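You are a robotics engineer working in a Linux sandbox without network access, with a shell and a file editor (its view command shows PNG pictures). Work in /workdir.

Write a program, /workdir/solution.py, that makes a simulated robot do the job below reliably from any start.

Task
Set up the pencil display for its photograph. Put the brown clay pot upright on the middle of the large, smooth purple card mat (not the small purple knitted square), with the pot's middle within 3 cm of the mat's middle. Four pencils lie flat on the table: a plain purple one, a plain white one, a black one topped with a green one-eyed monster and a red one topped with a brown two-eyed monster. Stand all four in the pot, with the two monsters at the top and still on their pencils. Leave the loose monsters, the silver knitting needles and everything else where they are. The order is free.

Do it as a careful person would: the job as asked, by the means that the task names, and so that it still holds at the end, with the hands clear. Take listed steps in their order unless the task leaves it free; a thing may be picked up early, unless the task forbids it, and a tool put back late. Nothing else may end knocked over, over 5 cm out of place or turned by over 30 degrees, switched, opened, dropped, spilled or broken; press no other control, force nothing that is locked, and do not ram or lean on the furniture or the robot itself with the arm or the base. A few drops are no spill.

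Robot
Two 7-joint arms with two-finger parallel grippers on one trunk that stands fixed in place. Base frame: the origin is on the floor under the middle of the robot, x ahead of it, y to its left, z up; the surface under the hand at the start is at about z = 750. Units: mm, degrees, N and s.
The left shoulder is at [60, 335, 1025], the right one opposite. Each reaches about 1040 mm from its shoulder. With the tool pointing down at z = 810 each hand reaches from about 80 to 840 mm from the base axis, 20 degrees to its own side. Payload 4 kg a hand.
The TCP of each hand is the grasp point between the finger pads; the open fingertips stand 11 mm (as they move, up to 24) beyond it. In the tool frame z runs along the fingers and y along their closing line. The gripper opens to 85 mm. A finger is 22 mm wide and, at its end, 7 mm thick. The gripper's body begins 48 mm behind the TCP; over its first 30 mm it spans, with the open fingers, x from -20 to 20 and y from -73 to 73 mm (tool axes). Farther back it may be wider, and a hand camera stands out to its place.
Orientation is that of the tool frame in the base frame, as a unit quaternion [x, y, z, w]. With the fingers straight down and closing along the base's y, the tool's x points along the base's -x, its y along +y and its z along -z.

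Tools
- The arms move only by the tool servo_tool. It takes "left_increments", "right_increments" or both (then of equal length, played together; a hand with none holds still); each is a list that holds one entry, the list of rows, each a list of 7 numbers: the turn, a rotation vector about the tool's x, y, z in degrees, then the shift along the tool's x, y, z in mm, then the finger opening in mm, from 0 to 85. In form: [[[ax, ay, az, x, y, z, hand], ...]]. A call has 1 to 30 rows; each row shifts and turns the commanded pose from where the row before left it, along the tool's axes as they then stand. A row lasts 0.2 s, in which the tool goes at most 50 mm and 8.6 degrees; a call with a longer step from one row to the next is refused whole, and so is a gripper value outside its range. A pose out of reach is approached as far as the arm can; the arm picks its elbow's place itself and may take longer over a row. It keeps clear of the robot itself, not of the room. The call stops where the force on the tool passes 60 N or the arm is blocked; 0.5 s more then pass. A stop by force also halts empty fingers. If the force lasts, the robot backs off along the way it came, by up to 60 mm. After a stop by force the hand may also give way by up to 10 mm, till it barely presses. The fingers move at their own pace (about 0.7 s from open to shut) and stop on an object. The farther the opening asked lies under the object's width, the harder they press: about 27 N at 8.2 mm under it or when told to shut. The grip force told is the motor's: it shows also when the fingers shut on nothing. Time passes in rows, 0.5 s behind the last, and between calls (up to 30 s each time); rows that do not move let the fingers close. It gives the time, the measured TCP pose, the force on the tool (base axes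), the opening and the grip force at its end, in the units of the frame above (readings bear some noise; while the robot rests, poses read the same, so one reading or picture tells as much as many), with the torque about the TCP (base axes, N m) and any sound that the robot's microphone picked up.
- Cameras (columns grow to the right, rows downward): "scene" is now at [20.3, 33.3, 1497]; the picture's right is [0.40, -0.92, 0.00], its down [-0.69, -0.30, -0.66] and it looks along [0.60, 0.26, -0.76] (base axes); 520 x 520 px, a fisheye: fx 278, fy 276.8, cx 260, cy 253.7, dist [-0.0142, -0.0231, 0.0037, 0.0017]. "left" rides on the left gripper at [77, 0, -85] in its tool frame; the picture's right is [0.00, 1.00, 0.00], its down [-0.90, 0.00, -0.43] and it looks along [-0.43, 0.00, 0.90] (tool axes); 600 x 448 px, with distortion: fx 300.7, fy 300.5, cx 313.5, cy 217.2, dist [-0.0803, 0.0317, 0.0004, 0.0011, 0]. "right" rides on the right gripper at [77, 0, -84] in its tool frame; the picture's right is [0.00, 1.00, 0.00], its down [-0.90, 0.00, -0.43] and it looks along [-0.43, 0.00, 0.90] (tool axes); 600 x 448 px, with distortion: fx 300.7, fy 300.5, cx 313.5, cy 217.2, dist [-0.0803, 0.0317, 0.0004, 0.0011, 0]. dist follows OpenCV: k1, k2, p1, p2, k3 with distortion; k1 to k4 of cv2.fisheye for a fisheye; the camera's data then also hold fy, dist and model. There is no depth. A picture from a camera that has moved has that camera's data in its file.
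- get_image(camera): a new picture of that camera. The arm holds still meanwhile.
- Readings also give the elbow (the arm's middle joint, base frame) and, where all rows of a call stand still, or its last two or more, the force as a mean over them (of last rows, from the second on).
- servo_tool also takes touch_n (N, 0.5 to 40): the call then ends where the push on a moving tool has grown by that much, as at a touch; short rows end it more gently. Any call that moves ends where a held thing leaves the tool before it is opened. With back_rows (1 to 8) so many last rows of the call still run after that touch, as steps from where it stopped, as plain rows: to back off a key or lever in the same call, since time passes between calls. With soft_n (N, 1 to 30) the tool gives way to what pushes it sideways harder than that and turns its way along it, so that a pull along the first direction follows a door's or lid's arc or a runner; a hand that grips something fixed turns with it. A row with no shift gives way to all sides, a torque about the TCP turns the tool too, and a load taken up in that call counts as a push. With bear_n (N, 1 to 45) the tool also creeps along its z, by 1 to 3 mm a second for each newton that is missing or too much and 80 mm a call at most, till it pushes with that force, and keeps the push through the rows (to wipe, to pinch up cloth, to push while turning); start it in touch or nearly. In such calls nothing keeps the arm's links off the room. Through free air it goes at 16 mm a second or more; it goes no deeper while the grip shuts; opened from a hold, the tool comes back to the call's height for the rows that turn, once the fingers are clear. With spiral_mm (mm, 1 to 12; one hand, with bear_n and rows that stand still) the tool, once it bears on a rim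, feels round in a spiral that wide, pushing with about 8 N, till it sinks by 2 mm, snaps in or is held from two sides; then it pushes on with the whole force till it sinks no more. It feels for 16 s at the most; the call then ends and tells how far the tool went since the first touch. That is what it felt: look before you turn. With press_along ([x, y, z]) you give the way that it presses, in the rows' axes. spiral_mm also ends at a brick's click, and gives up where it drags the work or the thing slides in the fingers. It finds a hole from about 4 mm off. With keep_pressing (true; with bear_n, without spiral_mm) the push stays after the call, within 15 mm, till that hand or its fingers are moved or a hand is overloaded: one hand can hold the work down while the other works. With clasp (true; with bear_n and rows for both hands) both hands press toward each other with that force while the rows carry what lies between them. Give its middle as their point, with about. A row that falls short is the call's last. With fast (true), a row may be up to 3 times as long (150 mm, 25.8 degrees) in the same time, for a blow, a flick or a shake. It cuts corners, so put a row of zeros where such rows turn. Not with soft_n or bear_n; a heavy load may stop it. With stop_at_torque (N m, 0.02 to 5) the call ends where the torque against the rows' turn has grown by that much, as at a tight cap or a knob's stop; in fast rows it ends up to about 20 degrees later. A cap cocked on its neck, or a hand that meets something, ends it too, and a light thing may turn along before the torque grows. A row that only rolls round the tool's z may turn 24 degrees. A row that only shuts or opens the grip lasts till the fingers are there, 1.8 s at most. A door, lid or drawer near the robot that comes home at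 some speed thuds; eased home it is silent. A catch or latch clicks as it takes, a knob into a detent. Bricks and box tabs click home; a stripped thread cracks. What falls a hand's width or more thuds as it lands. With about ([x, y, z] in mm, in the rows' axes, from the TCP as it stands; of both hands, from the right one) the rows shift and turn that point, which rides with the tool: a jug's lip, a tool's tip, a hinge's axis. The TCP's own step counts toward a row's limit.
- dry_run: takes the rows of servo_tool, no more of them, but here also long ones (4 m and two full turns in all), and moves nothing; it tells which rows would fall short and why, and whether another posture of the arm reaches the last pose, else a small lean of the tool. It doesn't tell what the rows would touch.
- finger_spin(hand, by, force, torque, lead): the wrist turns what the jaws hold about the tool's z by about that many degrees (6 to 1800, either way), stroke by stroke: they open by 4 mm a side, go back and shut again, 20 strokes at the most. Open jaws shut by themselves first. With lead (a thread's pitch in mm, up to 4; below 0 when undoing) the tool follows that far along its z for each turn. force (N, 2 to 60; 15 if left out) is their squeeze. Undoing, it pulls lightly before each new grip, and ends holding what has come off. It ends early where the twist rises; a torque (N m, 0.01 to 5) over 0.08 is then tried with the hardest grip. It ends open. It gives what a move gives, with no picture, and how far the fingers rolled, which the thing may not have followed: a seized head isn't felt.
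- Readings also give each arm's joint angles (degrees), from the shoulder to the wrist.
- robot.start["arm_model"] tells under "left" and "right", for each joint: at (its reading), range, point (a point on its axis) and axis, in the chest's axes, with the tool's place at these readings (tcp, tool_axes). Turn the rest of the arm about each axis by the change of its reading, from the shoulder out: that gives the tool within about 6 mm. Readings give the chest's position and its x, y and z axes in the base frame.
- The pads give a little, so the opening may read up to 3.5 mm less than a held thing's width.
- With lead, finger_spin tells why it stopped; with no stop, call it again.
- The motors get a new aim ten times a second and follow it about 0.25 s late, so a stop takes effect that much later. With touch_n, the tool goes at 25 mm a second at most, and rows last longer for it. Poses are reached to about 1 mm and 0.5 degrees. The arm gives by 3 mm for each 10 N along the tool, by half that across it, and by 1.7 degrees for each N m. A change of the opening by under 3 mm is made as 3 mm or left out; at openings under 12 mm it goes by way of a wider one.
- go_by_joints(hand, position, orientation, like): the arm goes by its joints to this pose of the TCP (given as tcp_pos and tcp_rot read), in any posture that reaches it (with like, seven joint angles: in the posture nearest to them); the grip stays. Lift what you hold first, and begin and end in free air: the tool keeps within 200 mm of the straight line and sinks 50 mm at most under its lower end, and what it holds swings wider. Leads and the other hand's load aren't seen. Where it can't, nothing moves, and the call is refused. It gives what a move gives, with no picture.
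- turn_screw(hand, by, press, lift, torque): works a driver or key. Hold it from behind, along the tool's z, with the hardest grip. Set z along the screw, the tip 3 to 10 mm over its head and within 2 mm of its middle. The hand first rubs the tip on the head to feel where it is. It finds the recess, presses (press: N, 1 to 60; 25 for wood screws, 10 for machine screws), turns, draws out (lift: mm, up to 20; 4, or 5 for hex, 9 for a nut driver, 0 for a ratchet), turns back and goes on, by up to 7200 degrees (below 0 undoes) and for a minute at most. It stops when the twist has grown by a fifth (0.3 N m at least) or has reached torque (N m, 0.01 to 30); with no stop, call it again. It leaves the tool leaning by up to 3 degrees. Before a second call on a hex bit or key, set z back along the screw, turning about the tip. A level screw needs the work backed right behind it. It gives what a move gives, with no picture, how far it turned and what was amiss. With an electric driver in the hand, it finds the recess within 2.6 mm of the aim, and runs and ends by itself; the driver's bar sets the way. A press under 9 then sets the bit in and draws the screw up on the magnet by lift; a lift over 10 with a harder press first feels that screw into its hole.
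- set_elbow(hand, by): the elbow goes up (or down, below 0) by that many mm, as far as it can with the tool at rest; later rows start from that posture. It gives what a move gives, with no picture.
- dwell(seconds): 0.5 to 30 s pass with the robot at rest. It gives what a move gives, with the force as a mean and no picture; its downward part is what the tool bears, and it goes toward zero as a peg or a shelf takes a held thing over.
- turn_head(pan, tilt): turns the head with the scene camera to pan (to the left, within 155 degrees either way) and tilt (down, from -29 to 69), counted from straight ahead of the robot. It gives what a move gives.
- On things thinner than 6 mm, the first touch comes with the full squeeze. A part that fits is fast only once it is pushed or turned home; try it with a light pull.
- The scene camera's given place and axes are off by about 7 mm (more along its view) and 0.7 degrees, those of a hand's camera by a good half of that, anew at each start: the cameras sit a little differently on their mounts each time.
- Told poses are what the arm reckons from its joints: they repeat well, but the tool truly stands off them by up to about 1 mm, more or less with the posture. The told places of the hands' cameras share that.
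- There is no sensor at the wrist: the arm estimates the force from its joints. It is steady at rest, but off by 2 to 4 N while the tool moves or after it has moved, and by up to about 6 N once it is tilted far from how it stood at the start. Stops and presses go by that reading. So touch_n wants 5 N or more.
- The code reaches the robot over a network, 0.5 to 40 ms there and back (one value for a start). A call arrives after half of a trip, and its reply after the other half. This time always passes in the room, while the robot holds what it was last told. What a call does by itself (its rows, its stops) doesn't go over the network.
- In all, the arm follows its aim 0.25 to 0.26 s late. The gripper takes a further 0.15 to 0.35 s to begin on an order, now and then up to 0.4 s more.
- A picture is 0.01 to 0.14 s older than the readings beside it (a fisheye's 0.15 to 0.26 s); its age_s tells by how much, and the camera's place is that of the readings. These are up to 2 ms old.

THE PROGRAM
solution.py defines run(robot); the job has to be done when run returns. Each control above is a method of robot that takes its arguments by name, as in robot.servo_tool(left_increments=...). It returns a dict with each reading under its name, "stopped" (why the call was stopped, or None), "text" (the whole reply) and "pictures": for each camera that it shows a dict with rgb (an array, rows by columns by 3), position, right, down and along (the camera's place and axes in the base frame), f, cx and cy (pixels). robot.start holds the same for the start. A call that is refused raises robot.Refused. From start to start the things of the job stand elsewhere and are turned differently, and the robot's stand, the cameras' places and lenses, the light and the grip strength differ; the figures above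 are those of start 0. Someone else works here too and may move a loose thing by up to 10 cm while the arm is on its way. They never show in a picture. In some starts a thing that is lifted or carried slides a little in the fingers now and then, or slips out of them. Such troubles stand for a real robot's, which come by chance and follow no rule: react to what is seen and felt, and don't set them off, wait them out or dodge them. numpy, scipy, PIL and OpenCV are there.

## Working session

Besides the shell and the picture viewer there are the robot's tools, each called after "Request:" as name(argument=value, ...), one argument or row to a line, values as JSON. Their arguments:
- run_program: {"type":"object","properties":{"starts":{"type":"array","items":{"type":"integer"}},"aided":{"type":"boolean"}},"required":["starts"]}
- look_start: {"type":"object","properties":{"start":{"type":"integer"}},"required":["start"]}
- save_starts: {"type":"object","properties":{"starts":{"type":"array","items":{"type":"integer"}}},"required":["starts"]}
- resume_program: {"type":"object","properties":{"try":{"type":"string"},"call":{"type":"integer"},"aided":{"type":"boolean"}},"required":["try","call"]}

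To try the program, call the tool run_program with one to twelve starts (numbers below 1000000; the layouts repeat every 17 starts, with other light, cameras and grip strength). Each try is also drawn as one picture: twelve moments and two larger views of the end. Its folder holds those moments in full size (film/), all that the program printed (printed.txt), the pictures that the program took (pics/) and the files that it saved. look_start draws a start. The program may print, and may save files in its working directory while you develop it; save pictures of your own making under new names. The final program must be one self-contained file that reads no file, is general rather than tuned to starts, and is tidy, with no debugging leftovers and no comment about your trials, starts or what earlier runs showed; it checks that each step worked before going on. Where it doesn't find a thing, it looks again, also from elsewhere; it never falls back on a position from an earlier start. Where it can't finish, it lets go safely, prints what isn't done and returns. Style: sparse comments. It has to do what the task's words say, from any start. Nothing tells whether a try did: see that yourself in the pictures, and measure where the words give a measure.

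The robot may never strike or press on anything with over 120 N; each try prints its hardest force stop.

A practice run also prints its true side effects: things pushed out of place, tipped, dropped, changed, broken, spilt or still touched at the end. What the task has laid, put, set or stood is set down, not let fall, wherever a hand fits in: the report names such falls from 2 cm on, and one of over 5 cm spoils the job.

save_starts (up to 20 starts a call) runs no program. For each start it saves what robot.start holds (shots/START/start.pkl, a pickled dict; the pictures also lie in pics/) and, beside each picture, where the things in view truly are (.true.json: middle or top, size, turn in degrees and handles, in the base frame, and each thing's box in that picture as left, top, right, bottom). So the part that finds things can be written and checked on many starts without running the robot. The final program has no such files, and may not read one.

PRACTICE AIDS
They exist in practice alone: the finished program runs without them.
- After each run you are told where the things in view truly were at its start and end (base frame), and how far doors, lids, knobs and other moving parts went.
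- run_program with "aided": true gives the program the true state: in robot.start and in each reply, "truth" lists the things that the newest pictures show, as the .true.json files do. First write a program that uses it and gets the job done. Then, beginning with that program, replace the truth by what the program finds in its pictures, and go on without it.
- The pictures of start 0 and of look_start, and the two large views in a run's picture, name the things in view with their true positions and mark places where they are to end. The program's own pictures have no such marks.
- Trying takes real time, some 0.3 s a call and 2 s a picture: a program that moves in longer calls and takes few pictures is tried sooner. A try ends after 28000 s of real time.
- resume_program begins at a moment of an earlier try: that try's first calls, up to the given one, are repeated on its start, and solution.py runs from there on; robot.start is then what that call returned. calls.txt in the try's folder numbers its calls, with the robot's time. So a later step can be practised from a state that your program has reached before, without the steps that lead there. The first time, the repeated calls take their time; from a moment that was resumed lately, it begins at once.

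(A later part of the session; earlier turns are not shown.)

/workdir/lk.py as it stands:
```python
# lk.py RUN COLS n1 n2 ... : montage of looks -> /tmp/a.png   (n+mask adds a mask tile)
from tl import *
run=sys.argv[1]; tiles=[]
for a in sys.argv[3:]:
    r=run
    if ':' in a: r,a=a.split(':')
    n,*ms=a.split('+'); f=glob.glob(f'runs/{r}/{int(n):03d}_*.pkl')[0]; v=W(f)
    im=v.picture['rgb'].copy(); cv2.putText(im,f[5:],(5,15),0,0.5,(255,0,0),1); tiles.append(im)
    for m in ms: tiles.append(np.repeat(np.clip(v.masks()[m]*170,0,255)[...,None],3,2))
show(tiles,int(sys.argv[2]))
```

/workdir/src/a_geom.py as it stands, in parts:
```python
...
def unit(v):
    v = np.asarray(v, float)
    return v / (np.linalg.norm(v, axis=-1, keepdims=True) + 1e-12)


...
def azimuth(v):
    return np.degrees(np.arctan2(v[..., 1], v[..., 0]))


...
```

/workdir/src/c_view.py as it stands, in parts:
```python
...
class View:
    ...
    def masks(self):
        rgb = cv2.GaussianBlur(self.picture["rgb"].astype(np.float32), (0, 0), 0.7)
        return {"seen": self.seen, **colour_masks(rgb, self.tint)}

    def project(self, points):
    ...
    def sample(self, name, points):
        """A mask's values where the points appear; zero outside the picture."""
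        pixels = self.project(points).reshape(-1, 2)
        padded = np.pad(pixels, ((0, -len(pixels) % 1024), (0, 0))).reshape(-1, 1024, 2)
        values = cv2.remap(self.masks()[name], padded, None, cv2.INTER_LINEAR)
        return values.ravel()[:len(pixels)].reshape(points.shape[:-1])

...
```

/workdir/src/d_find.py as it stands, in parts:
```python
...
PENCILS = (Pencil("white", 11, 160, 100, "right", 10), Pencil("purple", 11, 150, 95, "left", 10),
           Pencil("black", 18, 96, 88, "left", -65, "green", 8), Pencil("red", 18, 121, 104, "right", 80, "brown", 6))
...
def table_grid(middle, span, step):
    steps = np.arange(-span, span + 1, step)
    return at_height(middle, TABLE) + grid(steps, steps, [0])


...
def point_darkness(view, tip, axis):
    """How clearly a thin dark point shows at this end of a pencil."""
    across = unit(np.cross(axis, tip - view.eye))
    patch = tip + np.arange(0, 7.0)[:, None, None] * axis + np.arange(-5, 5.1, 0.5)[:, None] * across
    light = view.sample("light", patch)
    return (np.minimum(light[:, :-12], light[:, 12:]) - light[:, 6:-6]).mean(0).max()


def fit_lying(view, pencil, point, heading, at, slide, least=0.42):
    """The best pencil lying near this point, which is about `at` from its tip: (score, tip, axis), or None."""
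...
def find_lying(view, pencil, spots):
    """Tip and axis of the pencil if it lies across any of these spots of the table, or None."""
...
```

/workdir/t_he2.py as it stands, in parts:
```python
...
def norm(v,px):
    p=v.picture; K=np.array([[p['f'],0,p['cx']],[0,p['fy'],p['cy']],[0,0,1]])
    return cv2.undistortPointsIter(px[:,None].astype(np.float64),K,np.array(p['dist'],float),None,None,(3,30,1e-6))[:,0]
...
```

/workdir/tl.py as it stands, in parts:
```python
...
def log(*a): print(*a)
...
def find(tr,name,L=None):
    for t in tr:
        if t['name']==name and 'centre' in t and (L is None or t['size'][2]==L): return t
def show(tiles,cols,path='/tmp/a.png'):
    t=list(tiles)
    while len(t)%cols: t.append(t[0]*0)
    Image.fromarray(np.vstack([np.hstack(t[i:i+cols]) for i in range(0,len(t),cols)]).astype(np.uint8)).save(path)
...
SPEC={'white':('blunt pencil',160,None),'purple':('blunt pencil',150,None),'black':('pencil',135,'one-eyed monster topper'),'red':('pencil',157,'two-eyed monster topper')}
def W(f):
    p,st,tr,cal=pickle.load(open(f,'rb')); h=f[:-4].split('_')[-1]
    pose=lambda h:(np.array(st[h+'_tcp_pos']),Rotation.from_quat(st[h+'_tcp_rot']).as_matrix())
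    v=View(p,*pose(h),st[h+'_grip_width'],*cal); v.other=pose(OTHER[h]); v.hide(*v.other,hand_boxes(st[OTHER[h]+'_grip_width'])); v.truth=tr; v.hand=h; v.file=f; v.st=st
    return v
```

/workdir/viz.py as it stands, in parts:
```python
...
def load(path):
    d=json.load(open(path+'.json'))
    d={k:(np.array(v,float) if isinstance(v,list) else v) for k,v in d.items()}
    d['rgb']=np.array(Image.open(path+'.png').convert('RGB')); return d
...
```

```bash
cd /workdir && python lk.py 028_start6 2 25 26 42 43 && grep -n "" runs/028_start6/log.txt | cut -c1-260 | sed -n 50,150p
```

```text
50:   touch [ 0.3  0.3 -0.2]
51:  look 19 descend right t89  pot(837,4,784)/0 white(440,-140,754)/90 purple(520,115,754)/90 black(413,36,761)/82 red(309,-25,759)/84
52:   descend 0 (0.67, 0.95, 0.95) [0.5 0.  0. ]
53:   held (array([-99.9,   0. ,  20.5]), array([ 1., -0.,  0.])) 8.1
54:> stand right white t93 cpu3 rss235
55:   insertion [ 0  5 20 27  1] [0. 0. 0.]
56:   plan cost 0.0 best 0.0
57:   INJECT lift [ 439.3 -120.9  919.4]
58:TROUBLE injected drop
59:> move_pencil white t99 cpu4 rss258
60:   t105 right travel [ 342.  -40. 1041.] 1 [ 26.  11. -32.  98.  17.  67. -63.] dq2 far222
61:  look 20 overview right t105  pot(837,4,784)/0 white(412,-145,754)/90 purple(520,115,754)/90 black(413,36,761)/82 red(309,-25,759)/84
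62:   plan cost 0.0 best 0.0
63:   t113 right travel [ 412. -137.  899.] 1 [ -1.  29. -42. 107.  23.  53.  41.] dq0 far202
64:  look 21 reach_pencil right t113  pot(837,4,784)/0 white(412,-145,754)/90 purple(520,115,754)/90 black(413,36,761)/82 red(309,-25,759)/84
65:   plan cost 0.0 best 0.0
66:  look 22 descend right t116  pot(837,4,784)/0 white(412,-145,754)/90 purple(520,115,754)/90 black(413,36,761)/82 red(309,-25,759)/84
67:   descend 55 (0.74, 0.99, 1.0) [0. 0. 0.]
68:  look 23 descend right t119  pot(837,4,784)/0 white(412,-145,754)/90 purple(520,115,754)/90 black(413,36,761)/82 red(309,-25,759)/84
69:   descend 16 (0.53, 0.78, 1.0) [-0.5 -0.   0. ]
70:   stopped: stopped in row 5 (right hand): the force on the tool changed by as much as was asked; the 
71:   touch [ 0.4 -0.6 -0.3]
72:  look 24 descend right t122  pot(837,4,784)/0 white(412,-145,754)/90 purple(520,115,754)/90 black(413,36,761)/82 red(309,-25,759)/84
73:   descend 0 (0.67, 0.92, 1.0) [0.5 0.  0. ]
74:   held (array([-89.8,  -0. ,  20.2]), array([1., 0., 0.])) 8.1
75:> stand right white t126 cpu4 rss258
76:   insertion [ 0  5 20 27  1] [0.2 0.  0. ]
77:   plan cost 0.2 best 0.2
78:TROUBLE the right arm was stopped: stopped (right hand): the held thing left the tool; the commanded pose is now the measured one
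79:> move_pencil white t132 cpu5 rss258
80:   t138 right travel [ 342.  -40. 1041.] 1 [ 27.  11. -31.  98.  17.  66. -63.] dq3 far222
81:  look 25 overview right t138  pot(837,4,784)/0 white(562,-119,754)/90 purple(520,115,754)/90 black(413,36,761)/82 red(309,-25,759)/84
82:   plan cost 1.9 best 1.9
83:   t145 right travel [ 567. -109.  899.] 1 [  14.   42.  -18.   76.   13.   65. -147.] dq4 far156
84:  look 26 reach_pencil right t145  pot(837,4,784)/0 white(562,-119,754)/90 purple(520,115,754)/90 black(413,36,761)/82 red(309,-25,759)/84
85:   plan cost 0.0 best 0.0
86:  look 27 descend right t150  pot(837,4,784)/0 white(562,-119,754)/90 purple(520,115,754)/90 black(413,36,761)/82 red(309,-25,759)/84
87:   descend 55 (0.75, 1.0, 1.0) [0. 0. 0.]
88:  look 28 descend right t152  pot(837,4,784)/0 white(562,-119,754)/90 purple(520,115,754)/90 black(413,36,761)/82 red(309,-25,759)/84
89:   descend 16 (0.72, 0.97, 1.0) [0. 0. 0.]
90:   stopped: stopped in row 5 (right hand): the force on the tool changed by as much as was asked; the 
91:   touch [ 0.2  0.5 -0.4]
92:  look 29 descend right t156  pot(837,4,784)/0 white(562,-119,754)/90 purple(520,115,754)/90 black(413,36,761)/82 red(309,-25,759)/84
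93:   descend 0 (0.73, 0.98, 1.0) [0. 0. 0.]
94:   held (array([-79.2,  -0. ,  20.4]), array([1., 0., 0.])) 8.1
95:> stand right white t161 cpu6 rss258
96:   insertion [ 0  5 20 23  4] [1.7 0.  0. ]
97:   plan cost 4.5 best 4.5
98:   t173 right travel [750. -30. 941.] 3 [ -0.  53. -40. 101. -24. -42.  41.] dq3 far98
99:  look 30 see_held left t173  pot(837,4,784)/0 white(769,-23,945)/157 purple(520,115,754)/90 black(413,36,761)/82 red(309,-25,759)/84
100:   see_held (array([ 0.5, -1. ,  0. ]), 0.54, 1.0, 0.82)
101:   drift [ 0.5 -0.5  0. ]
102:   helderr white [11.   0.5 -2.5] tilt135 held [-79.2   0.   20.1] [ 1.  0. -0.] False
103:  look 31 see_held left t179  pot(837,4,784)/0 white(877,16,939)/157 purple(520,115,754)/90 black(413,36,761)/82 red(309,-25,759)/84
104:   see_held (array([-2.5, -1.5,  0. ]), 0.43, 0.78, 0.82)
105:   drift [ 0.  -0.5  0. ]
106:   helderr white [10.8  0.2 -0.7] tilt132 held [-79.1   0.   15.1] [1. 0. 0.] False
107:  look 32 see_held left t182  pot(837,4,784)/0 white(879,18,888)/157 purple(520,115,754)/90 black(413,36,761)/82 red(309,-25,759)/84
108:   see_held (array([ 0. , -1.5,  0. ]), 0.54, 0.99, 0.77)
109:   drift [ 0.  -0.5  0. ]
110:   helderr white [10.3 -0.   0.5] tilt132 held [-79.1   0.   13.6] [1. 0. 0.] False
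111:> withdraw right white t188 cpu7 rss258
112:> inspect t193 cpu7 rss258
113:   t199 right travel [ 658. -172.  949.] 3 [-25.  42. -26. 104. -80.  36. -47.] dq0 far228
114:  look 33 sight_pot left t199  pot(838,4,784)/0 white(863,11,824)/145 purple(520,115,754)/90 black(413,36,761)/82 red(309,-25,759)/84
115:  look 34 sight_pot right t199  pot(838,4,784)/0 white(863,11,824)/145 purple(520,115,754)/90 black(413,36,761)/82 red(309,-25,759)/84
116:   pot [0.8 0.2 0. ] [array([ 1., -0.,  0.]), array([0.5, 0. , 0. ])]
117:   standing? white (array([-21.5,  -3. ,  20. ,   5. ,   0. ]), 0.68, array([91., 95.], dtype=float32), array([0, 0]))
118:   = mat [836.4   2.7 750. ] pot [838.5   5.  750. ] [('white', 11, 35)]
119:> move_pencil purple t199 cpu7 rss258
120:   plan cost 0.0 best 0.0
121:   t208 left travel [522. 136. 899.] 2 [   4.   38.  -31.   87.   21.   61. -129.] dq1 far187
122:  look 35 reach_pencil left t208  pot(838,4,784)/0 white(863,11,824)/145 purple(520,115,754)/90 black(413,36,761)/82 red(309,-25,759)/84
123:   plan cost 0.0 best 0.0
124:  look 36 descend left t212  pot(838,4,784)/0 white(863,11,824)/145 purple(520,115,754)/90 black(413,36,761)/82 red(309,-25,759)/84
125:   descend 55 (0.74, 0.99, 1.0) [-1.5  0.   0. ]
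126:  look 37 descend left t214  pot(838,4,784)/0 white(863,11,824)/145 purple(520,115,754)/90 black(413,36,761)/82 red(309,-25,759)/84
127:   descend 16 (0.75, 1.0, 1.0) [0. 0. 0.]
128:   stopped: stopped in row 5 (left hand): the force on the tool changed by as much as was asked; the c
129:   touch [ 1.3 -0.2 -0.5]
130:  look 38 descend left t217  pot(838,4,784)/0 white(863,11,824)/145 purple(520,115,754)/90 black(413,36,761)/82 red(309,-25,759)/84
131:   descend 0 (0.71, 0.96, 1.0) [0. 0. 0.]
132:   held (array([-94.8,  -0. ,  20.4]), array([ 1.,  0., -0.])) 8.1
133:> stand left purple t222 cpu8 rss258
134:   insertion [10  8 20 27  1] [0.  0.6 0. ]
135:   plan cost 1.7 best 1.7
136:   INJECT mid [750.3  79.9 949.7]
137:TROUBLE injected drop
138:> move_pencil purple t236 cpu9 rss258
139:   t242 left travel [ 342.   40. 1041.] 2 [ 24.  11. -34.  98.  18.  67. -64.] dq1 far220
140:  look 39 overview left t242  pot(838,4,784)/0 white(863,11,824)/145 purple(838,67,755)/90 black(413,36,761)/82 red(309,-25,759)/84
141:   t245 left travel [ 562.   40. 1041.] 1 [ 17.  34. -32.  66.  26.  76. -48.] dq0 far101
142:  look 40 overview left t245  pot(838,4,784)/0 white(863,11,824)/145 purple(838,67,755)/90 black(413,36,761)/82 red(309,-25,759)/84
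143:   t248 left travel [ 620.   40. 1026.] 1 [ 15.  30. -38.  92.  69.  49. -85.] dq1 far76
144:  look 41 overview left t248  pot(838,4,784)/0 white(863,11,824)/145 purple(838,67,755)/90 black(413,36,761)/82 red(309,-25,759)/84
145:   plan cost 16.8 best 16.8
146:   t262 left travel [763.  58. 896.] 2 [ 11.  58. -41.  60.  63.  57. 115.] dq1 far91
147:  look 42 reach_pencil left t262  pot(838,4,784)/0 white(863,11,824)/145 purple(838,67,755)/90 black(413,36,761)/82 red(309,-25,759)/84
148:   plan cost 16.2 best 16.2
149:  look 43 descend left t265  pot(838,4,784)/0 white(863,11,824)/145 purple(838,67,755)/90 black(413,36,761)/82 red(309,-25,759)/84
150:   descend 55 (0.48, 0.73, 1.0) [0. 0. 0.]
```

View /tmp/a.png

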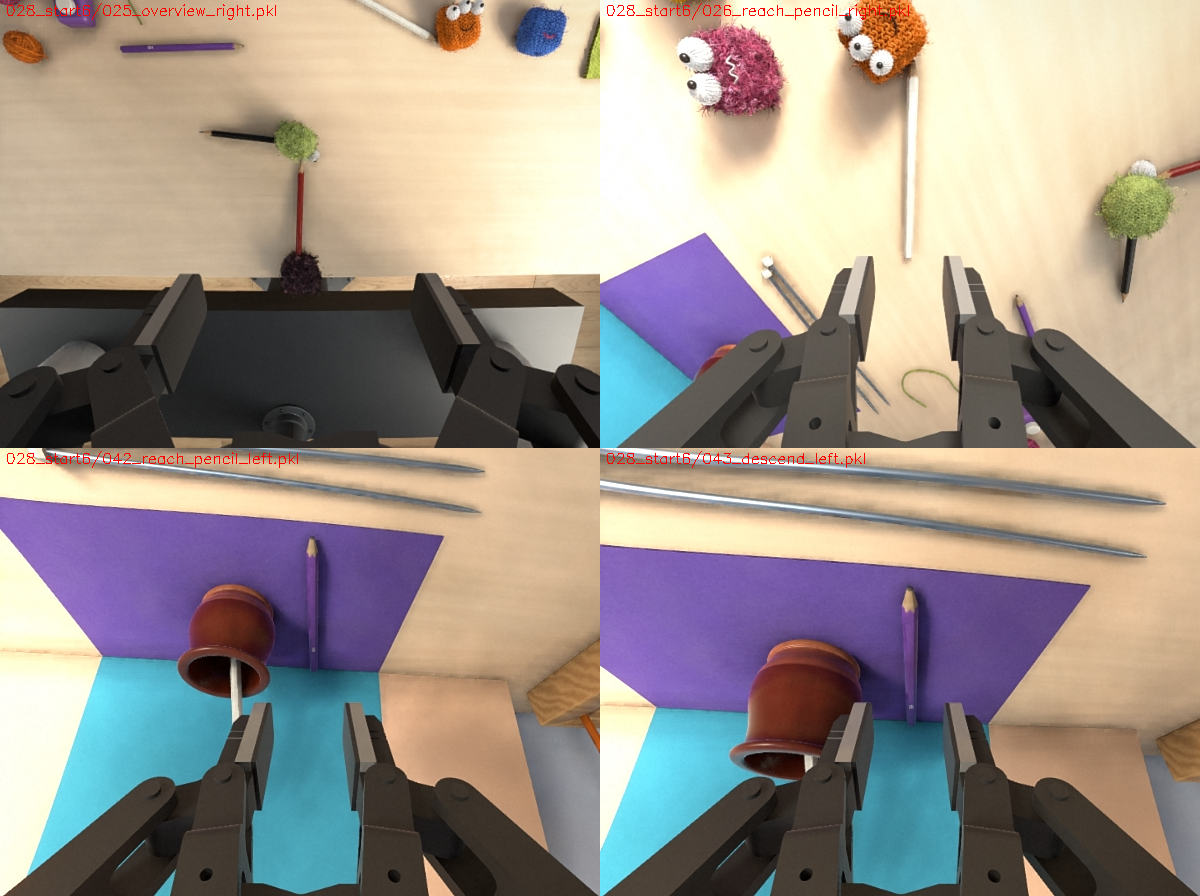

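```bash
cd /workdir && grep -n "" runs/028_start6/log.txt | cut -c1-200 | sed -n 150,190p; cat tl.py; cat t_lie.py
```

```text
150:   descend 55 (0.48, 0.73, 1.0) [0. 0. 0.]
151:  look 44 descend left t267  pot(838,4,784)/0 white(863,11,824)/145 purple(838,67,755)/90 black(413,36,761)/82 red(309,-25,759)/84
152:   descend 16 (0.28, 0.54, 1.0) [ 0.1 -1.   0. ]
153:   stopped: stopped in row 5 (left hand): the force on the tool changed by as much as was asked; the c
154:   touch [1.  0.6 2.1]
155:  look 45 descend left t271  pot(838,4,784)/0 white(863,11,824)/145 purple(838,67,755)/90 black(413,36,761)/82 red(309,-25,759)/84
156:   descend 0 (0.24, 0.51, 1.0) [ 0.1 -0.5  0. ]
157:   held (array([-103.3,    0. ,   87.3]), array([ 0.9, -0. , -0.5])) 8.1
158:> stand left purple t275 cpu10 rss258
159:   insertion [10  8 20 27  1] [0.1 0.6 0. ]
160:   plan cost 1.8 best 1.8
161:   t284 left travel [772.  85. 986.] 3 [ -7.  46. -36.  72.  11.  28.  -5.] dq2 far177
162:  look 46 see_held right t284  pot(838,4,784)/0 white(863,11,824)/145 purple(771,70,942)/155 black(413,36,761)/82 red(309,-25,759)/84
163:   see_held (array([1., 2., 0.]), 0.53, 0.93, 0.83)
164:   drift [0.5 0.  0. ]
165:   helderr purple [12.6 -0.7 -8.8] tilt129 held [-103.6    0.    86.7] [ 0.9  0.  -0.5] False
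166:  look 47 see_held right t289  pot(838,4,784)/0 white(863,11,824)/145 purple(880,31,936)/155 black(413,36,761)/82 red(309,-25,759)/84
167:   see_held (array([2., 1., 0.]), 0.52, 0.94, 0.81)
168:   drift [-0.5 -0.5  0. ]
169:   helderr purple [12.  -0.6 -9.3] tilt130 held [-101.8    0.    89.4] [ 0.8  0.  -0.5] False
170:  look 48 see_held right t293  pot(838,4,784)/0 white(863,11,824)/145 purple(879,33,886)/155 black(413,36,761)/82 red(309,-25,759)/84
171:   see_held (array([-2.,  2.,  0.]), 0.52, 0.95, 0.8)
172:   drift [-0.5 -0.5  0. ]
173:   helderr purple [13.2  0.1 -9.2] tilt129 held [-103.6    0.    86.7] [ 0.9  0.  -0.5] False
174:> withdraw left purple t298 cpu11 rss260
175:> inspect t303 cpu11 rss260
176:   t309 left travel [658. 178. 949.] 2 [-25.  42. -25. 103. -80.  37. -47.] dq1 far228
177:  look 49 sight_pot left t309  pot(838,4,784)/0 white(864,8,824)/145 purple(859,15,821)/146 black(413,36,761)/82 red(309,-25,759)/84
178:  look 50 sight_pot right t309  pot(838,4,784)/0 white(864,8,824)/145 purple(859,15,821)/146 black(413,36,761)/82 red(309,-25,759)/84
179:   pot [0.3 0.2 0. ] [array([ 0.5, -0. ,  0. ]), array([ 0., -0.,  0.])]
180:   standing? white (array([-21.5,  -8. ,  19. ,   2. ,  -8. ]), 0.28, array([16., 98.], dtype=float32), array([0, 0]))
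181:   standing? purple (array([-21.5,   3.5,  19. ,  11. ,  -8. ]), 0.71, array([ 98., 100.], dtype=float32), array([0, 0]))
182:   = mat [836.4   2.7 750. ] pot [838.7   5.2 750. ] [('white', 14, 35), ('purple', 10, 34)]
183:> move_pencil black t309 cpu11 rss260
184:   plan cost 0.0 best 0.0
185:   t318 left travel [412.  12. 899.] 2 [ 17.  37. -40.  93.  26.  60.  31.] dq1 far111
186:  look 51 reach_pencil left t318  pot(838,4,784)/0 white(864,8,824)/145 purple(859,15,821)/146 black(413,36,761)/82 red(309,-25,759)/84
187:   plan cost 0.0 best 0.0
188:  look 52 descend left t322  pot(838,4,784)/0 white(864,8,824)/145 purple(859,15,821)/146 black(413,36,761)/82 red(309,-25,759)/84
189:   descend 55 (0.97, 0.92, 1.0) [-2.   0.2  0. ]
190:  look 53 descend left t324  pot(838,4,784)/0 white(864,8,824)/145 purple(859,15,821)/146 black(413,36,761)/82 red(309,-25,759)/84
import pickle,glob,sys,time,json,numpy as np,cv2
from PIL import Image
np.set_printoptions(precision=1,suppress=True,linewidth=200)
def log(*a): print(*a)
exec(''.join(open(f).read() for f in sorted(glob.glob('/workdir/src/[a-w]_*.py'))))
def V(f):
    p,st,tr=pickle.load(open(f,'rb')); h=f[:-4].split('_')[-1]
    v=View(p,np.array(st[h+'_tcp_pos']),Rotation.from_quat(st[h+'_tcp_rot']).as_matrix(),st[h+'_grip_width']); v.truth=tr; v.hand=h; v.file=f; v.st=st
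    return v
def find(tr,name,L=None):
    for t in tr:
        if t['name']==name and 'centre' in t and (L is None or t['size'][2]==L): return t
def show(tiles,cols,path='/tmp/a.png'):
    t=list(tiles)
    while len(t)%cols: t.append(t[0]*0)
    Image.fromarray(np.vstack([np.hstack(t[i:i+cols]) for i in range(0,len(t),cols)]).astype(np.uint8)).save(path)
CAL=pickle.load(open('/workdir/cal.pkl','rb')); TINT={}
def VC(f):
    p,st,tr=pickle.load(open(f,'rb')); h=f[:-4].split('_')[-1]; run='/'.join(f.split('/')[:2]); s=int(run.split('start')[1])
    if (s,h) not in TINT: TINT[s,h]=colour_cast([View(pickle.load(open(f'shots/{s}/start.pkl','rb'))['pictures'][h],np.zeros(3),np.eye(3),85)])
    v=View(p,np.array(st[h+'_tcp_pos']),Rotation.from_quat(st[h+'_tcp_rot']).as_matrix(),st[h+'_grip_width'],CAL[run,h],TINT[s,h]); v.truth=tr; v.hand=h; v.file=f; v.st=st
    return v
SPEC={'white':('blunt pencil',160,None),'purple':('blunt pencil',150,None),'black':('pencil',135,'one-eyed monster topper'),'red':('pencil',157,'two-eyed monster topper')}
def W(f):
    p,st,tr,cal=pickle.load(open(f,'rb')); h=f[:-4].split('_')[-1]
    pose=lambda h:(np.array(st[h+'_tcp_pos']),Rotation.from_quat(st[h+'_tcp_rot']).as_matrix())
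    v=View(p,*pose(h),st[h+'_grip_width'],*cal); v.other=pose(OTHER[h]); v.hide(*v.other,hand_boxes(st[OTHER[h]+'_grip_width'])); v.truth=tr; v.hand=h; v.file=f; v.st=st
    return v
from tl import *
from collections import defaultdict
R=defaultdict(list); t0=time.time(); n=0
def truth_line(v,p):
    nme,L,m=SPEC[p.colour]; t=find(v.truth,nme,L)
    if not t or t['centre'][2]>770: return None
    c=np.array(t['centre'])
    u={'white':[0,1,0],'purple':[0,1,0],'red':bearing(178.1)+.105*UP,'black':bearing(-96.8)+.14*UP}[p.colour]
    if p.colour in('white','purple') and abs(t['yaw']+90)>1: return c,None,L
    return c,unit(u),L
for f in sorted(glob.glob('runs/007_start*/*t.pkl')):
    tag=f.split('/')[-1].split('_')[1]
    if not any(x in tag for x in('pre','app')): continue
    v=VC(f)
    for p in PENCILS:
        fit_lying.last.clear(); n+=1
        g=find_lying(v,p,v.eye,400); t=truth_line(v,p); own=tag.startswith(p.colour)
        if g is None:
            if own: print('miss',f,fit_lying.last)
            continue
        if t is None: print('false',f,p.colour,g,fit_lying.last); continue
        c,u,L=t; mid=g[1]+g[2]*L/2; d=mid-c
        if u is None: u=g[2]
        e=[d@u,d@unit(np.cross(UP,u)),wrap(azimuth(g[2])-azimuth(u)),g[0]*100]
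        if abs(e[2])>8 or abs(e[1])>5 or abs(e[0])>8:
            if own or abs(e[1])>8: print('off',f,p.colour,np.array(e),fit_lying.last)
            else: R[p.colour,'other-bad'].append(e)
        else: R[p.colour,tag[-3:] if own else 'other'].append(e)
print((time.time()-t0)/n)
for k,a in sorted(R.items()): a=np.array(a); print(k,len(a),a.mean(0),a.std(0),a.min(0),a.max(0))
```

```bash
cd /workdir && ls runs/*/*reach_pencil*.pkl | wc -l && du -sh runs && df -h . | tail -1 && cat > t_end.py <<'EOF'
from tl import *
out=[]
for f in sorted(glob.glob('runs/0[12]*/*reach_pencil*.pkl')):
    try: v=W(f)
    except Exception as e: continue
    for p in PENCILS[:2]:
        t=find(v.truth,*SPEC[p.colour][:2])
        if not t or t['centre'][2]>760: continue
        c=np.array(t['centre'])
        if np.linalg.norm((c-v.tcp)[:2])>110: continue
        spots=table_grid(c,90,3)
        line=find_lying(v,p,spots)
        if line is None: print('miss',f,p.colour); continue
        tip,ax=line
        fits=[fit_lying(v,p,c,azimuth(ax)+fl,p.shaft/2,18) for fl in (0,180)]
        if None in fits: print('nofit',f,p.colour); continue
        err=[(x[1]+x[2]*p.shaft/2-c)@x[2] for x in fits]
        out.append((f,p.colour,fits,err,(tip+ax*p.shaft/2-c)@ax,t))
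pickle.dump(out,open('/tmp/ends.pkl','wb'))
print(len(out))
for f,c,fits,err,e,t in out:
    if abs(e)>5: print(f,c,np.array(err),e,np.array([x[0] for x in fits])*100)
EOF
time python t_end.py
```

```text
858
9.5G	runs
/dev/vda        252G   11G   71G  14% /
miss runs/021_start72/017_reach_pencil_right.pkl white
348
runs/016_start0/027_reach_pencil_right.pkl white [-9.  1.] -9.408101833079327 [75. 75.]
runs/016_start0/048_reach_pencil_left.pkl purple [-14.   3.] -14.002689702505984 [51.5 51.3]
runs/016_start0/051_reach_pencil_left.pkl purple [-14.   3.] -13.999999999999918 [55. 55.]
runs/016_start0/052_reach_pencil_left.pkl purple [-13.   2.] -13.029231396882105 [56.7 56.6]
runs/016_start0/056_reach_pencil_left.pkl purple [-12.   1.] -12.018495997601224 [58.7 58.7]
runs/016_start0/060_reach_pencil_left.pkl purple [-13.   2.] -12.901045154409726 [55.3 55.2]
runs/016_start0/064_reach_pencil_left.pkl purple [-13.   2.] -13.018495997601205 [55.5 55.4]
runs/016_start0/068_reach_pencil_left.pkl purple [-13.   2.] -12.248802603152315 [55.4 55.4]
runs/016_start0/072_reach_pencil_left.pkl purple [-11.  -0.] -11.147308170995313 [56.9 56.6]
runs/016_start0/076_reach_pencil_left.pkl purple [-6.  2.] -13.009247998800646 [50.9 51.8]
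runs/016_start0/079_reach_pencil_left.pkl purple [-14.   3.] -13.990752001199398 [58.3 58.2]
runs/016_start0/082_reach_pencil_left.pkl purple [-7.  2.] -13.03424771717429 [51.5 53.3]
runs/016_start0/083_reach_pencil_left.pkl purple [-12.   1.] -11.258050601952892 [55.4 55.4]
runs/016_start0/087_reach_pencil_left.pkl purple [-12.   1.] -11.903342694825621 [57.8 57.4]
runs/016_start0/091_reach_pencil_left.pkl purple [-12.   1.] -14.149997873501352 [57.1 57.1]
runs/016_start0/095_reach_pencil_left.pkl purple [-12.   1.] -12.004884731051336 [55. 55.]
runs/016_start0/099_reach_pencil_left.pkl purple [-14.   3.] -13.032628727453215 [56.3 56.2]
runs/016_start0/103_reach_pencil_left.pkl purple [-12.   1.] -12.014615698441071 [57.4 57.3]
runs/016_start0/107_reach_pencil_left.pkl purple [-12.   1.] -11.901045154409772 [57.3 57.2]
runs/016_start0/111_reach_pencil_left.pkl purple [-12.   1.] -12.014615698441071 [55.4 55.4]
runs/016_start0/115_reach_pencil_left.pkl purple [-12.   1.] -11.999999999999995 [54.8 54.6]
runs/016_start0/116_reach_pencil_left.pkl purple [-14.   3.] -14.007307849220544 [56.3 56.3]
runs/016_start0/119_reach_pencil_left.pkl purple [-14.   3.] -14.01141590572477 [52.8 52.8]
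runs/016_start0/122_reach_pencil_left.pkl purple [-13.   2.] -13.014132729851985 [54.9 54.9]
runs/016_start0/125_reach_pencil_left.pkl purple [-13.   2.] -12.875598698423815 [58.3 58.3]
runs/016_start0/129_reach_pencil_left.pkl purple [-12.   1.] -11.901045154409772 [52.5 52.5]
runs/016_start0/133_reach_pencil_left.pkl purple [-12.   1.] -12.036937419680289 [58.4 58.3]
runs/016_start0/137_reach_pencil_left.pkl purple [-14.   3.] -13.115153302775463 [58.6 58.5]
runs/016_start0/141_reach_pencil_left.pkl purple [-13.   2.] -13.018495997601205 [58.4 58.2]
runs/016_start0/142_reach_pencil_left.pkl purple [-9.  3.] -13.864107734729401 [51.4 51.4]
runs/016_start0/143_reach_pencil_left.pkl purple [-12.   1.] -12.018495997601224 [56.2 55.8]
runs/016_start0/147_reach_pencil_left.pkl purple [-12.   1.] -11.892318951191214 [57.6 57.4]
runs/016_start0/151_reach_pencil_left.pkl purple [-12.   1.] -11.903342694825621 [56.  55.8]
runs/016_start0/155_reach_pencil_left.pkl purple [-7.  2.] -12.257678922310243 [51.  52.2]
runs/016_start0/156_reach_pencil_left.pkl purple [-14.   3.] -14.004884731051408 [55.3 55.3]
runs/016_start0/159_reach_pencil_left.pkl purple [-15.   4.] -13.124401301576135 [57.6 57.5]
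runs/016_start0/162_reach_pencil_left.pkl purple [-14.   3.] -14.004884731051408 [55.2 54.7]
runs/016_start0/165_reach_pencil_left.pkl purple [-14.   3.] -14.000000000000014 [52. 52.]
runs/016_start0/168_reach_pencil_left.pkl purple [-14.   3.] -13.995115268948615 [57.7 57.7]
runs/016_start0/171_reach_pencil_left.pkl purple [-14.   3.] -14.002689702505984 [52.6 52.7]
runs/016_start0/172_reach_pencil_left.pkl purple [-12.   1.] -11.999999999999995 [56.1 55.9]
runs/016_start1/060_reach_pencil_left.pkl purple [-13.   2.] -12.634974093797469 [55.3 55.3]
runs/016_start1/064_reach_pencil_left.pkl purple [-15.   4.] -15.16361497848733 [55.7 55.6]
runs/016_start1/076_reach_pencil_left.pkl purple [-14.   3.] -13.480763233860195 [56.7 56.7]
runs/016_start1/102_reach_pencil_left.pkl purple [-11.   0.] -11.093134146519679 [41.  40.9]
runs/016_start1/108_reach_pencil_left.pkl purple [-11.   6.] -10.79461682160271 [36.1 37. ]
runs/016_start1/113_reach_pencil_left.pkl purple [-16.   5.] -15.27588956745831 [54.5 54.5]
runs/016_start1/121_reach_pencil_left.pkl purple [-13.   2.] -13.630610826048146 [55.6 55.6]
runs/016_start3/027_reach_pencil_right.pkl white [-10.  -1.] -10.678063083758405 [73.9 73.9]
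runs/016_start3/028_reach_pencil_right.pkl white [-10.  -1.] -10.098214567849404 [75.  74.8]
runs/016_start3/045_reach_pencil_left.pkl purple [-17.   6.] -14.595365151434144 [59.5 59.5]
runs/017_start0/047_reach_pencil_left.pkl purple [-15.   4.] -14.154808626254772 [51.5 51.1]
runs/017_start1/022_reach_pencil_right.pkl white [-10.   3.] -9.341574760185065 [75. 75.]
runs/017_start4/062_reach_pencil_left.pkl purple [-13.   2.] -13.036991995202433 [48.9 48.9]
runs/017_start4/063_reach_pencil_left.pkl purple [-15.   4.] -15.073983990404965 [48.1 48.1]
runs/018_start45/017_reach_pencil_right.pkl white [-10.   6.] -9.998857691925139 [66.6 64.2]
runs/019_start46/019_reach_pencil_right.pkl white [-12.   1.] -12.0 [50.1 50.1]
runs/020_start58/027_reach_pencil_left.pkl purple [-16.  -1.] -10.229148272031683 [41.2 42.4]
runs/024_start7/028_reach_pencil_left.pkl purple [-18.   0.] -11.017449748351254 [69.4 69.4]
runs/026_start13/029_reach_pencil_left.pkl purple [-11.  -0.] -10.877114739533726 [73.6 73.6]
runs/028_start10/025_reach_pencil_right.pkl white [-12.   4.] -11.802812453238111 [75. 75.]
runs/028_start6/026_reach_pencil_right.pkl white [-12.   1.] -11.439968698905801 [72.6 72.6]
runs/028_start6/042_reach_pencil_left.pkl purple [-15.   5.] -15.967627092875805 [57.9 57.8]
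real	1m2.851s
user	0m59.788s
sys	0m2.:00s
```

```bash
cd /workdir && cat > t_end2.py <<'EOF'
from tl import *
out=pickle.load(open('/tmp/ends.pkl','rb'))
tiles=[];seen=set()
def strip(v,tip,ax,L):
    across=unit(np.cross(ax,tip+ax*L/2-v.eye))
    pts=tip+np.arange(-25,L+25,0.4)[None,:,None]*ax+np.arange(-12,12,0.4)[:,None,None]*across
    return cv2.remap(v.picture['rgb'],v.project(pts),None,cv2.INTER_LINEAR)
for f,c,fits,err,e,t in out:
    key=(f.split('/')[1],c)
    if abs(e)>5 and key not in seen or (len(seen)%3==0 and np.random.rand()<0.03):
        seen.add(key)
        v=W(f); x=fits[int(np.argmin(np.abs(err)))]
        im=strip(v,x[1],x[2],160).copy(); cv2.putText(im,f[5:24]+' %.0f'%e,(200,12),0,0.4,(255,0,0),1); cv2.line(im,(62,0),(62,10),(0,255,0)); tiles.append(im)
show(tiles,2)
EOF
python t_end2.py
```

```text
(no output)
```

View /tmp/a.png

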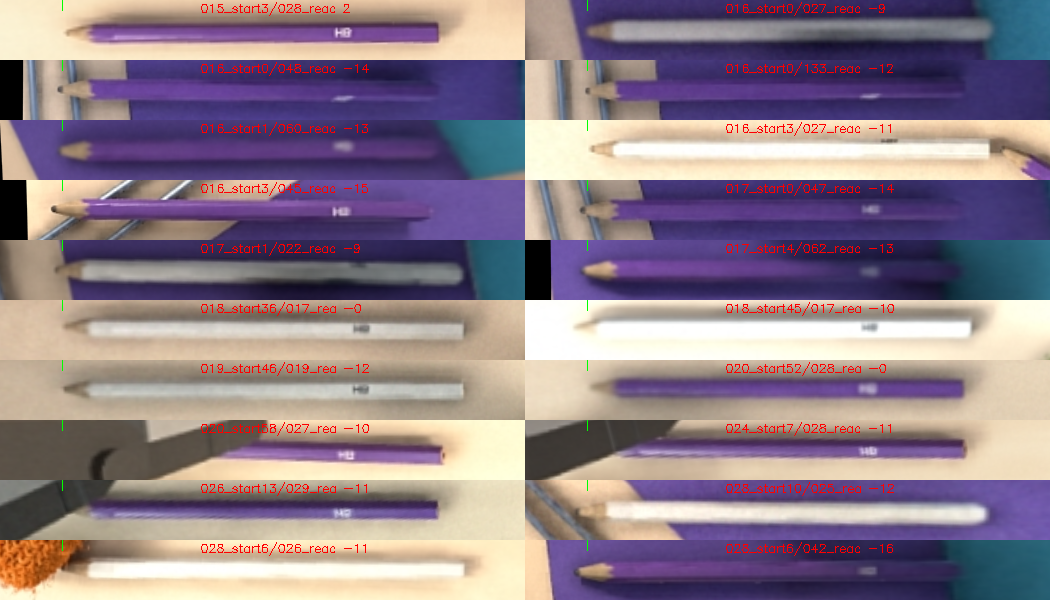

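```bash
cd /workdir && cat > t_end3.py <<'EOF'
from tl import *
out=pickle.load(open('/tmp/ends.pkl','rb'))
F=[]
for f,c,fits,err,e,t in out:
    v=W(f); m=v.masks()
    rgb=cv2.GaussianBlur(v.picture["rgb"].astype(np.float32),(0,0),0.7); L=np.log(rgb+6)
    m['warm']=L[...,0]-L[...,2]; m['gb']=L[...,1]-L[...,2]; m['nb']=-L[...,2]
    good=int(np.argmin(np.abs(err))); row=[]
    for i in (good,1-good):
        _,tip,axis=fits[i]
        across=unit(np.cross(axis,tip-v.eye)); r=[fits[i][0],point_darkness(v,tip,axis)]
        for k in('warm','gb','nb'):
            patch=tip+np.arange(2,10.0)[:,None,None]*axis+np.arange(-6,6.1,0.5)[:,None]*across
            w=v.sample(k,patch)
            r.append((w[:,9:-9]-np.maximum(w[:,:-18],w[:,18:])).mean(0).max())
        r.append(v.sample('seen',tip+np.arange(0,11.)[:,None]*axis).mean())
        row.append(r)
    F.append(row)
F=np.array(F); pickle.dump(F,open('/tmp/F.pkl','wb'))
EOF
python t_end3.py; cat > t_end4.py <<'EOF'
import pickle,numpy as np
np.set_printoptions(precision=2,suppress=True,linewidth=200)
out=pickle.load(open('/tmp/ends.pkl','rb')); F=pickle.load(open('/tmp/F.pkl','rb'))
for j,n in enumerate(['fit','dark','warm','gb','nb','seen']): print(n,np.percentile(F[:,0,j],[0,2,10,50,90,100]),np.percentile(F[:,1,j],[0,10,50,90,98,100]))
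def ev(n,s):
    d=s[:,0]-s[:,1]; print(n,(d<=0).sum(),(d<0.02).sum(),[(out[i][0][5:22],out[i][1][0],round(float(d[i]),2)) for i in np.argsort(d)[:9]])
fit,dark,warm,gb,nb,seen=np.moveaxis(F,-1,0)
ev('dark',fit+dark/2)
for n,w in(('warm',warm),('gb',gb),('nb',nb)):
    ev(n,fit+w/2); ev(n+'+dark',fit+(w+dark/2-0.05)*seen/2); ev(n+'max',fit+(np.maximum(w,dark/2)-0.05)*seen/2)
EOF
python t_end4.py
```

```text
fit [0.37 0.48 0.55 0.72 0.75 0.75] [0.36 0.55 0.72 0.75 0.75 0.75]
dark [-0.31 -0.22 -0.13  0.14  0.2   0.31] [-0.1  -0.06 -0.03  0.    0.03  0.29]
warm [-0.4  -0.    0.04  0.08  0.24  0.72] [-0.22 -0.01 -0.    0.01  0.06  0.23]
gb [-0.18 -0.02  0.01  0.04  0.15  0.79] [-0.26 -0.01 -0.    0.    0.02  0.16]
nb [-0.83 -0.23 -0.14  0.21  0.3   0.46] [-0.17 -0.06 -0.01  0.04  0.07  0.52]
seen [0. 1. 1. 1. 1. 1.] [0. 1. 1. 1. 1. 1.]
dark 69 77 [('016_start0/137_re', 'p', -0.16), ('016_start0/159_re', 'p', -0.15), ('017_start1/022_re', 'w', -0.15), ('016_start0/119_re', 'p', -0.12), ('016_start0/099_re', 'p', -0.11), ('016_start3/045_re', 'p', -0.11), ('017_start4/063_re', 'p', -0.11), ('016_start0/168_re', 'p', -0.11), ('016_start0/068_re', 'p', -0.1)]
warm 9 31 [('028_start6/026_re', 'w', -0.2), ('010_start3/015_re', 'w', -0.15), ('011_start11/022_r', 'w', -0.08), ('018_start45/017_r', 'w', -0.05), ('023_start2015/029', 'p', -0.04), ('028_start10/026_r', 'w', -0.04), ('028_start10/025_r', 'w', -0.03), ('020_start52/027_r', 'p', -0.01), ('024_start7/028_re', 'p', -0.01)]
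warm+dark 8 13 [('028_start6/026_re', 'w', -0.24), ('010_start3/015_re', 'w', -0.12), ('011_start11/022_r', 'w', -0.1), ('018_start45/017_r', 'w', -0.05), ('028_start10/026_r', 'w', -0.04), ('028_start10/025_r', 'w', -0.02), ('016_start3/045_re', 'p', -0.01), ('024_start7/028_re', 'p', -0.0), ('026_start13/029_r', 'p', 0.01)]
warmmax 8 19 [('011_start11/022_r', 'w', -0.06), ('010_start3/015_re', 'w', -0.05), ('028_start6/026_re', 'w', -0.04), ('018_start45/017_r', 'w', -0.03), ('028_start10/026_r', 'w', -0.02), ('028_start10/025_r', 'w', -0.02), ('016_start3/028_re', 'w', -0.01), ('016_start3/027_re', 'w', -0.0), ('024_start7/028_re', 'p', 0.0)]
gb 19 153 [('010_start3/015_re', 'w', -0.1), ('028_start6/026_re', 'w', -0.09), ('028_start10/026_r', 'w', -0.06), ('011_start11/022_r', 'w', -0.05), ('028_start10/025_r', 'w', -0.04), ('018_start45/017_r', 'w', -0.04), ('024_start7/028_re', 'p', -0.02), ('023_start2015/029', 'p', -0.01), ('028_start8/035_re', 'p', -0.01)]
gb+dark 14 20 [('028_start6/026_re', 'w', -0.13), ('011_start11/022_r', 'w', -0.08), ('010_start3/015_re', 'w', -0.07), ('028_start10/026_r', 'w', -0.06), ('018_start45/017_r', 'w', -0.04), ('028_start10/025_r', 'w', -0.03), ('016_start3/045_re', 'p', -0.03), ('016_start0/099_re', 'p', -0.02), ('016_start3/027_re', 'w', -0.02)]
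gbmax 9 20 [('011_start11/022_r', 'w', -0.05), ('010_start3/015_re', 'w', -0.05), ('028_start10/026_r', 'w', -0.05), ('028_start6/026_re', 'w', -0.04), ('016_start3/027_re', 'w', -0.04), ('028_start10/025_r', 'w', -0.03), ('016_start3/028_re', 'w', -0.03), ('018_start45/017_r', 'w', -0.03), ('026_start13/029_r', 'p', -0.0)]
nb 72 84 [('028_start6/026_re', 'w', -0.45), ('017_start4/063_re', 'p', -0.2), ('010_start3/015_re', 'w', -0.19), ('028_start6/042_re', 'p', -0.18), ('011_start11/022_r', 'w', -0.15), ('028_start10/026_r', 'w', -0.13), ('016_start3/027_re', 'w', -0.13), ('016_start3/028_re', 'w', -0.13), ('016_start0/137_re', 'p', -0.13)]
nb+dark 72 76 [('028_start6/026_re', 'w', -0.49), ('017_start4/063_re', 'p', -0.26), ('028_start6/042_re', 'p', -0.23), ('016_start0/137_re', 'p', -0.21), ('016_start3/027_re', 'w', -0.17), ('011_start11/022_r', 'w', -0.17), ('016_start0/159_re', 'p', -0.17), ('016_start0/099_re', 'p', -0.17), ('016_start1/108_re', 'p', -0.16)]
nbmax 71 84 [('016_start3/027_re', 'w', -0.13), ('016_start3/028_re', 'w', -0.13), ('016_start0/137_re', 'p', -0.08), ('016_start0/159_re', 'p', -0.08), ('017_start1/022_re', 'w', -0.08), ('028_start6/026_re', 'w', -0.07), ('016_start1/108_re', 'p', -0.06), ('016_start3/045_re', 'p', -0.06), ('016_start0/119_re', 'p', -0.06)]
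```

```bash
cd /workdir && cat > t_end5.py <<'EOF'
from tl import *
out=pickle.load(open('/tmp/ends.pkl','rb')); F=pickle.load(open('/tmp/F.pkl','rb'))
fit,dark,warm,gb,nb,seen=np.moveaxis(F,-1,0)
s=fit+(warm+dark/2-0.05)*seen/2; d=s[:,0]-s[:,1]
def strip(v,tip,ax,L):
    across=unit(np.cross(ax,tip+ax*L/2-v.eye))
    pts=tip+np.arange(-25,L+25,0.4)[None,:,None]*ax+np.arange(-12,12,0.4)[:,None,None]*across
    return cv2.remap(v.picture['rgb'],v.project(pts),None,cv2.INTER_LINEAR)
tiles=[]
for i in np.argsort(d)[:16]:
    f,c,fits,err,e,t=out[i]
    v=W(f); x=fits[int(np.argmin(np.abs(err)))]
    im=strip(v,x[1],x[2],160).copy(); cv2.putText(im,f[5:24]+' %.2f'%d[i],(200,12),0,0.4,(255,0,0),1); cv2.line(im,(62,0),(62,10),(0,255,0)); tiles.append(im)
    print(f[5:24],np.array(err),(F[i]*100).round().astype(int).tolist())
show(tiles,2)
EOF
python t_end5.py
```

```text
028_start6/026_reac [-12.   1.] [[73, -16, -40, -18, -83, 100], [73, 1, 0, 0, 7, 100]]
010_start3/015_reac [ 5. -9.] [[66, 7, -16, -8, -26, 100], [73, -5, 1, 0, -1, 100]]
011_start11/022_rea [ 4. -9.] [[69, -10, -9, -4, -37, 100], [72, -2, -1, 0, -15, 100]]
018_start45/017_rea [-10.   6.] [[64, -4, -5, -4, -19, 100], [67, -3, 0, -1, 0, 100]]
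028_start10/026_rea [  4. -11.] [[75, 5, 0, 1, -24, 100], [75, 6, 7, 12, 2, 100]]
028_start10/025_rea [-12.   4.] [[75, 4, 1, 2, -14, 100], [75, 4, 6, 9, 3, 100]]
016_start3/045_reac [-17.   6.] [[59, -22, 10, 6, -16, 100], [59, 1, 0, 0, 1, 100]]
024_start7/028_reac [-18.   0.] [[69, 0, -3, -4, 2, 100], [69, 0, -2, 0, -3, 100]]
026_start13/029_rea [-11.  -0.] [[74, -2, 1, 0, -7, 100], [74, -3, 0, 0, -3, 100]]
017_start0/047_reac [-15.   4.] [[51, -18, 14, 9, -4, 100], [51, 0, 1, 1, -2, 100]]
016_start3/027_reac [-10.  -1.] [[74, 11, 14, 6, 26, 100], [74, 29, 2, 2, 52, 100]]
017_start4/030_reac [ -1. -10.] [[72, 10, 8, 4, 21, 100], [72, 4, 8, 3, 28, 100]]
016_start3/028_reac [-10.  -1.] [[75, 13, 11, 6, 20, 100], [75, 24, 1, 1, 45, 100]]
016_start0/159_reac [-15.   4.] [[57, -31, 20, 11, -19, 100], [58, 0, 0, 0, -1, 100]]
016_start0/137_reac [-14.   3.] [[59, -31, 21, 12, -26, 100], [59, 0, 0, 0, -1, 100]]
013_start24/019_rea [  1. -12.] [[61, 11, 5, 3, 9, 100], [61, 0, 0, 0, 0, 0]]
```

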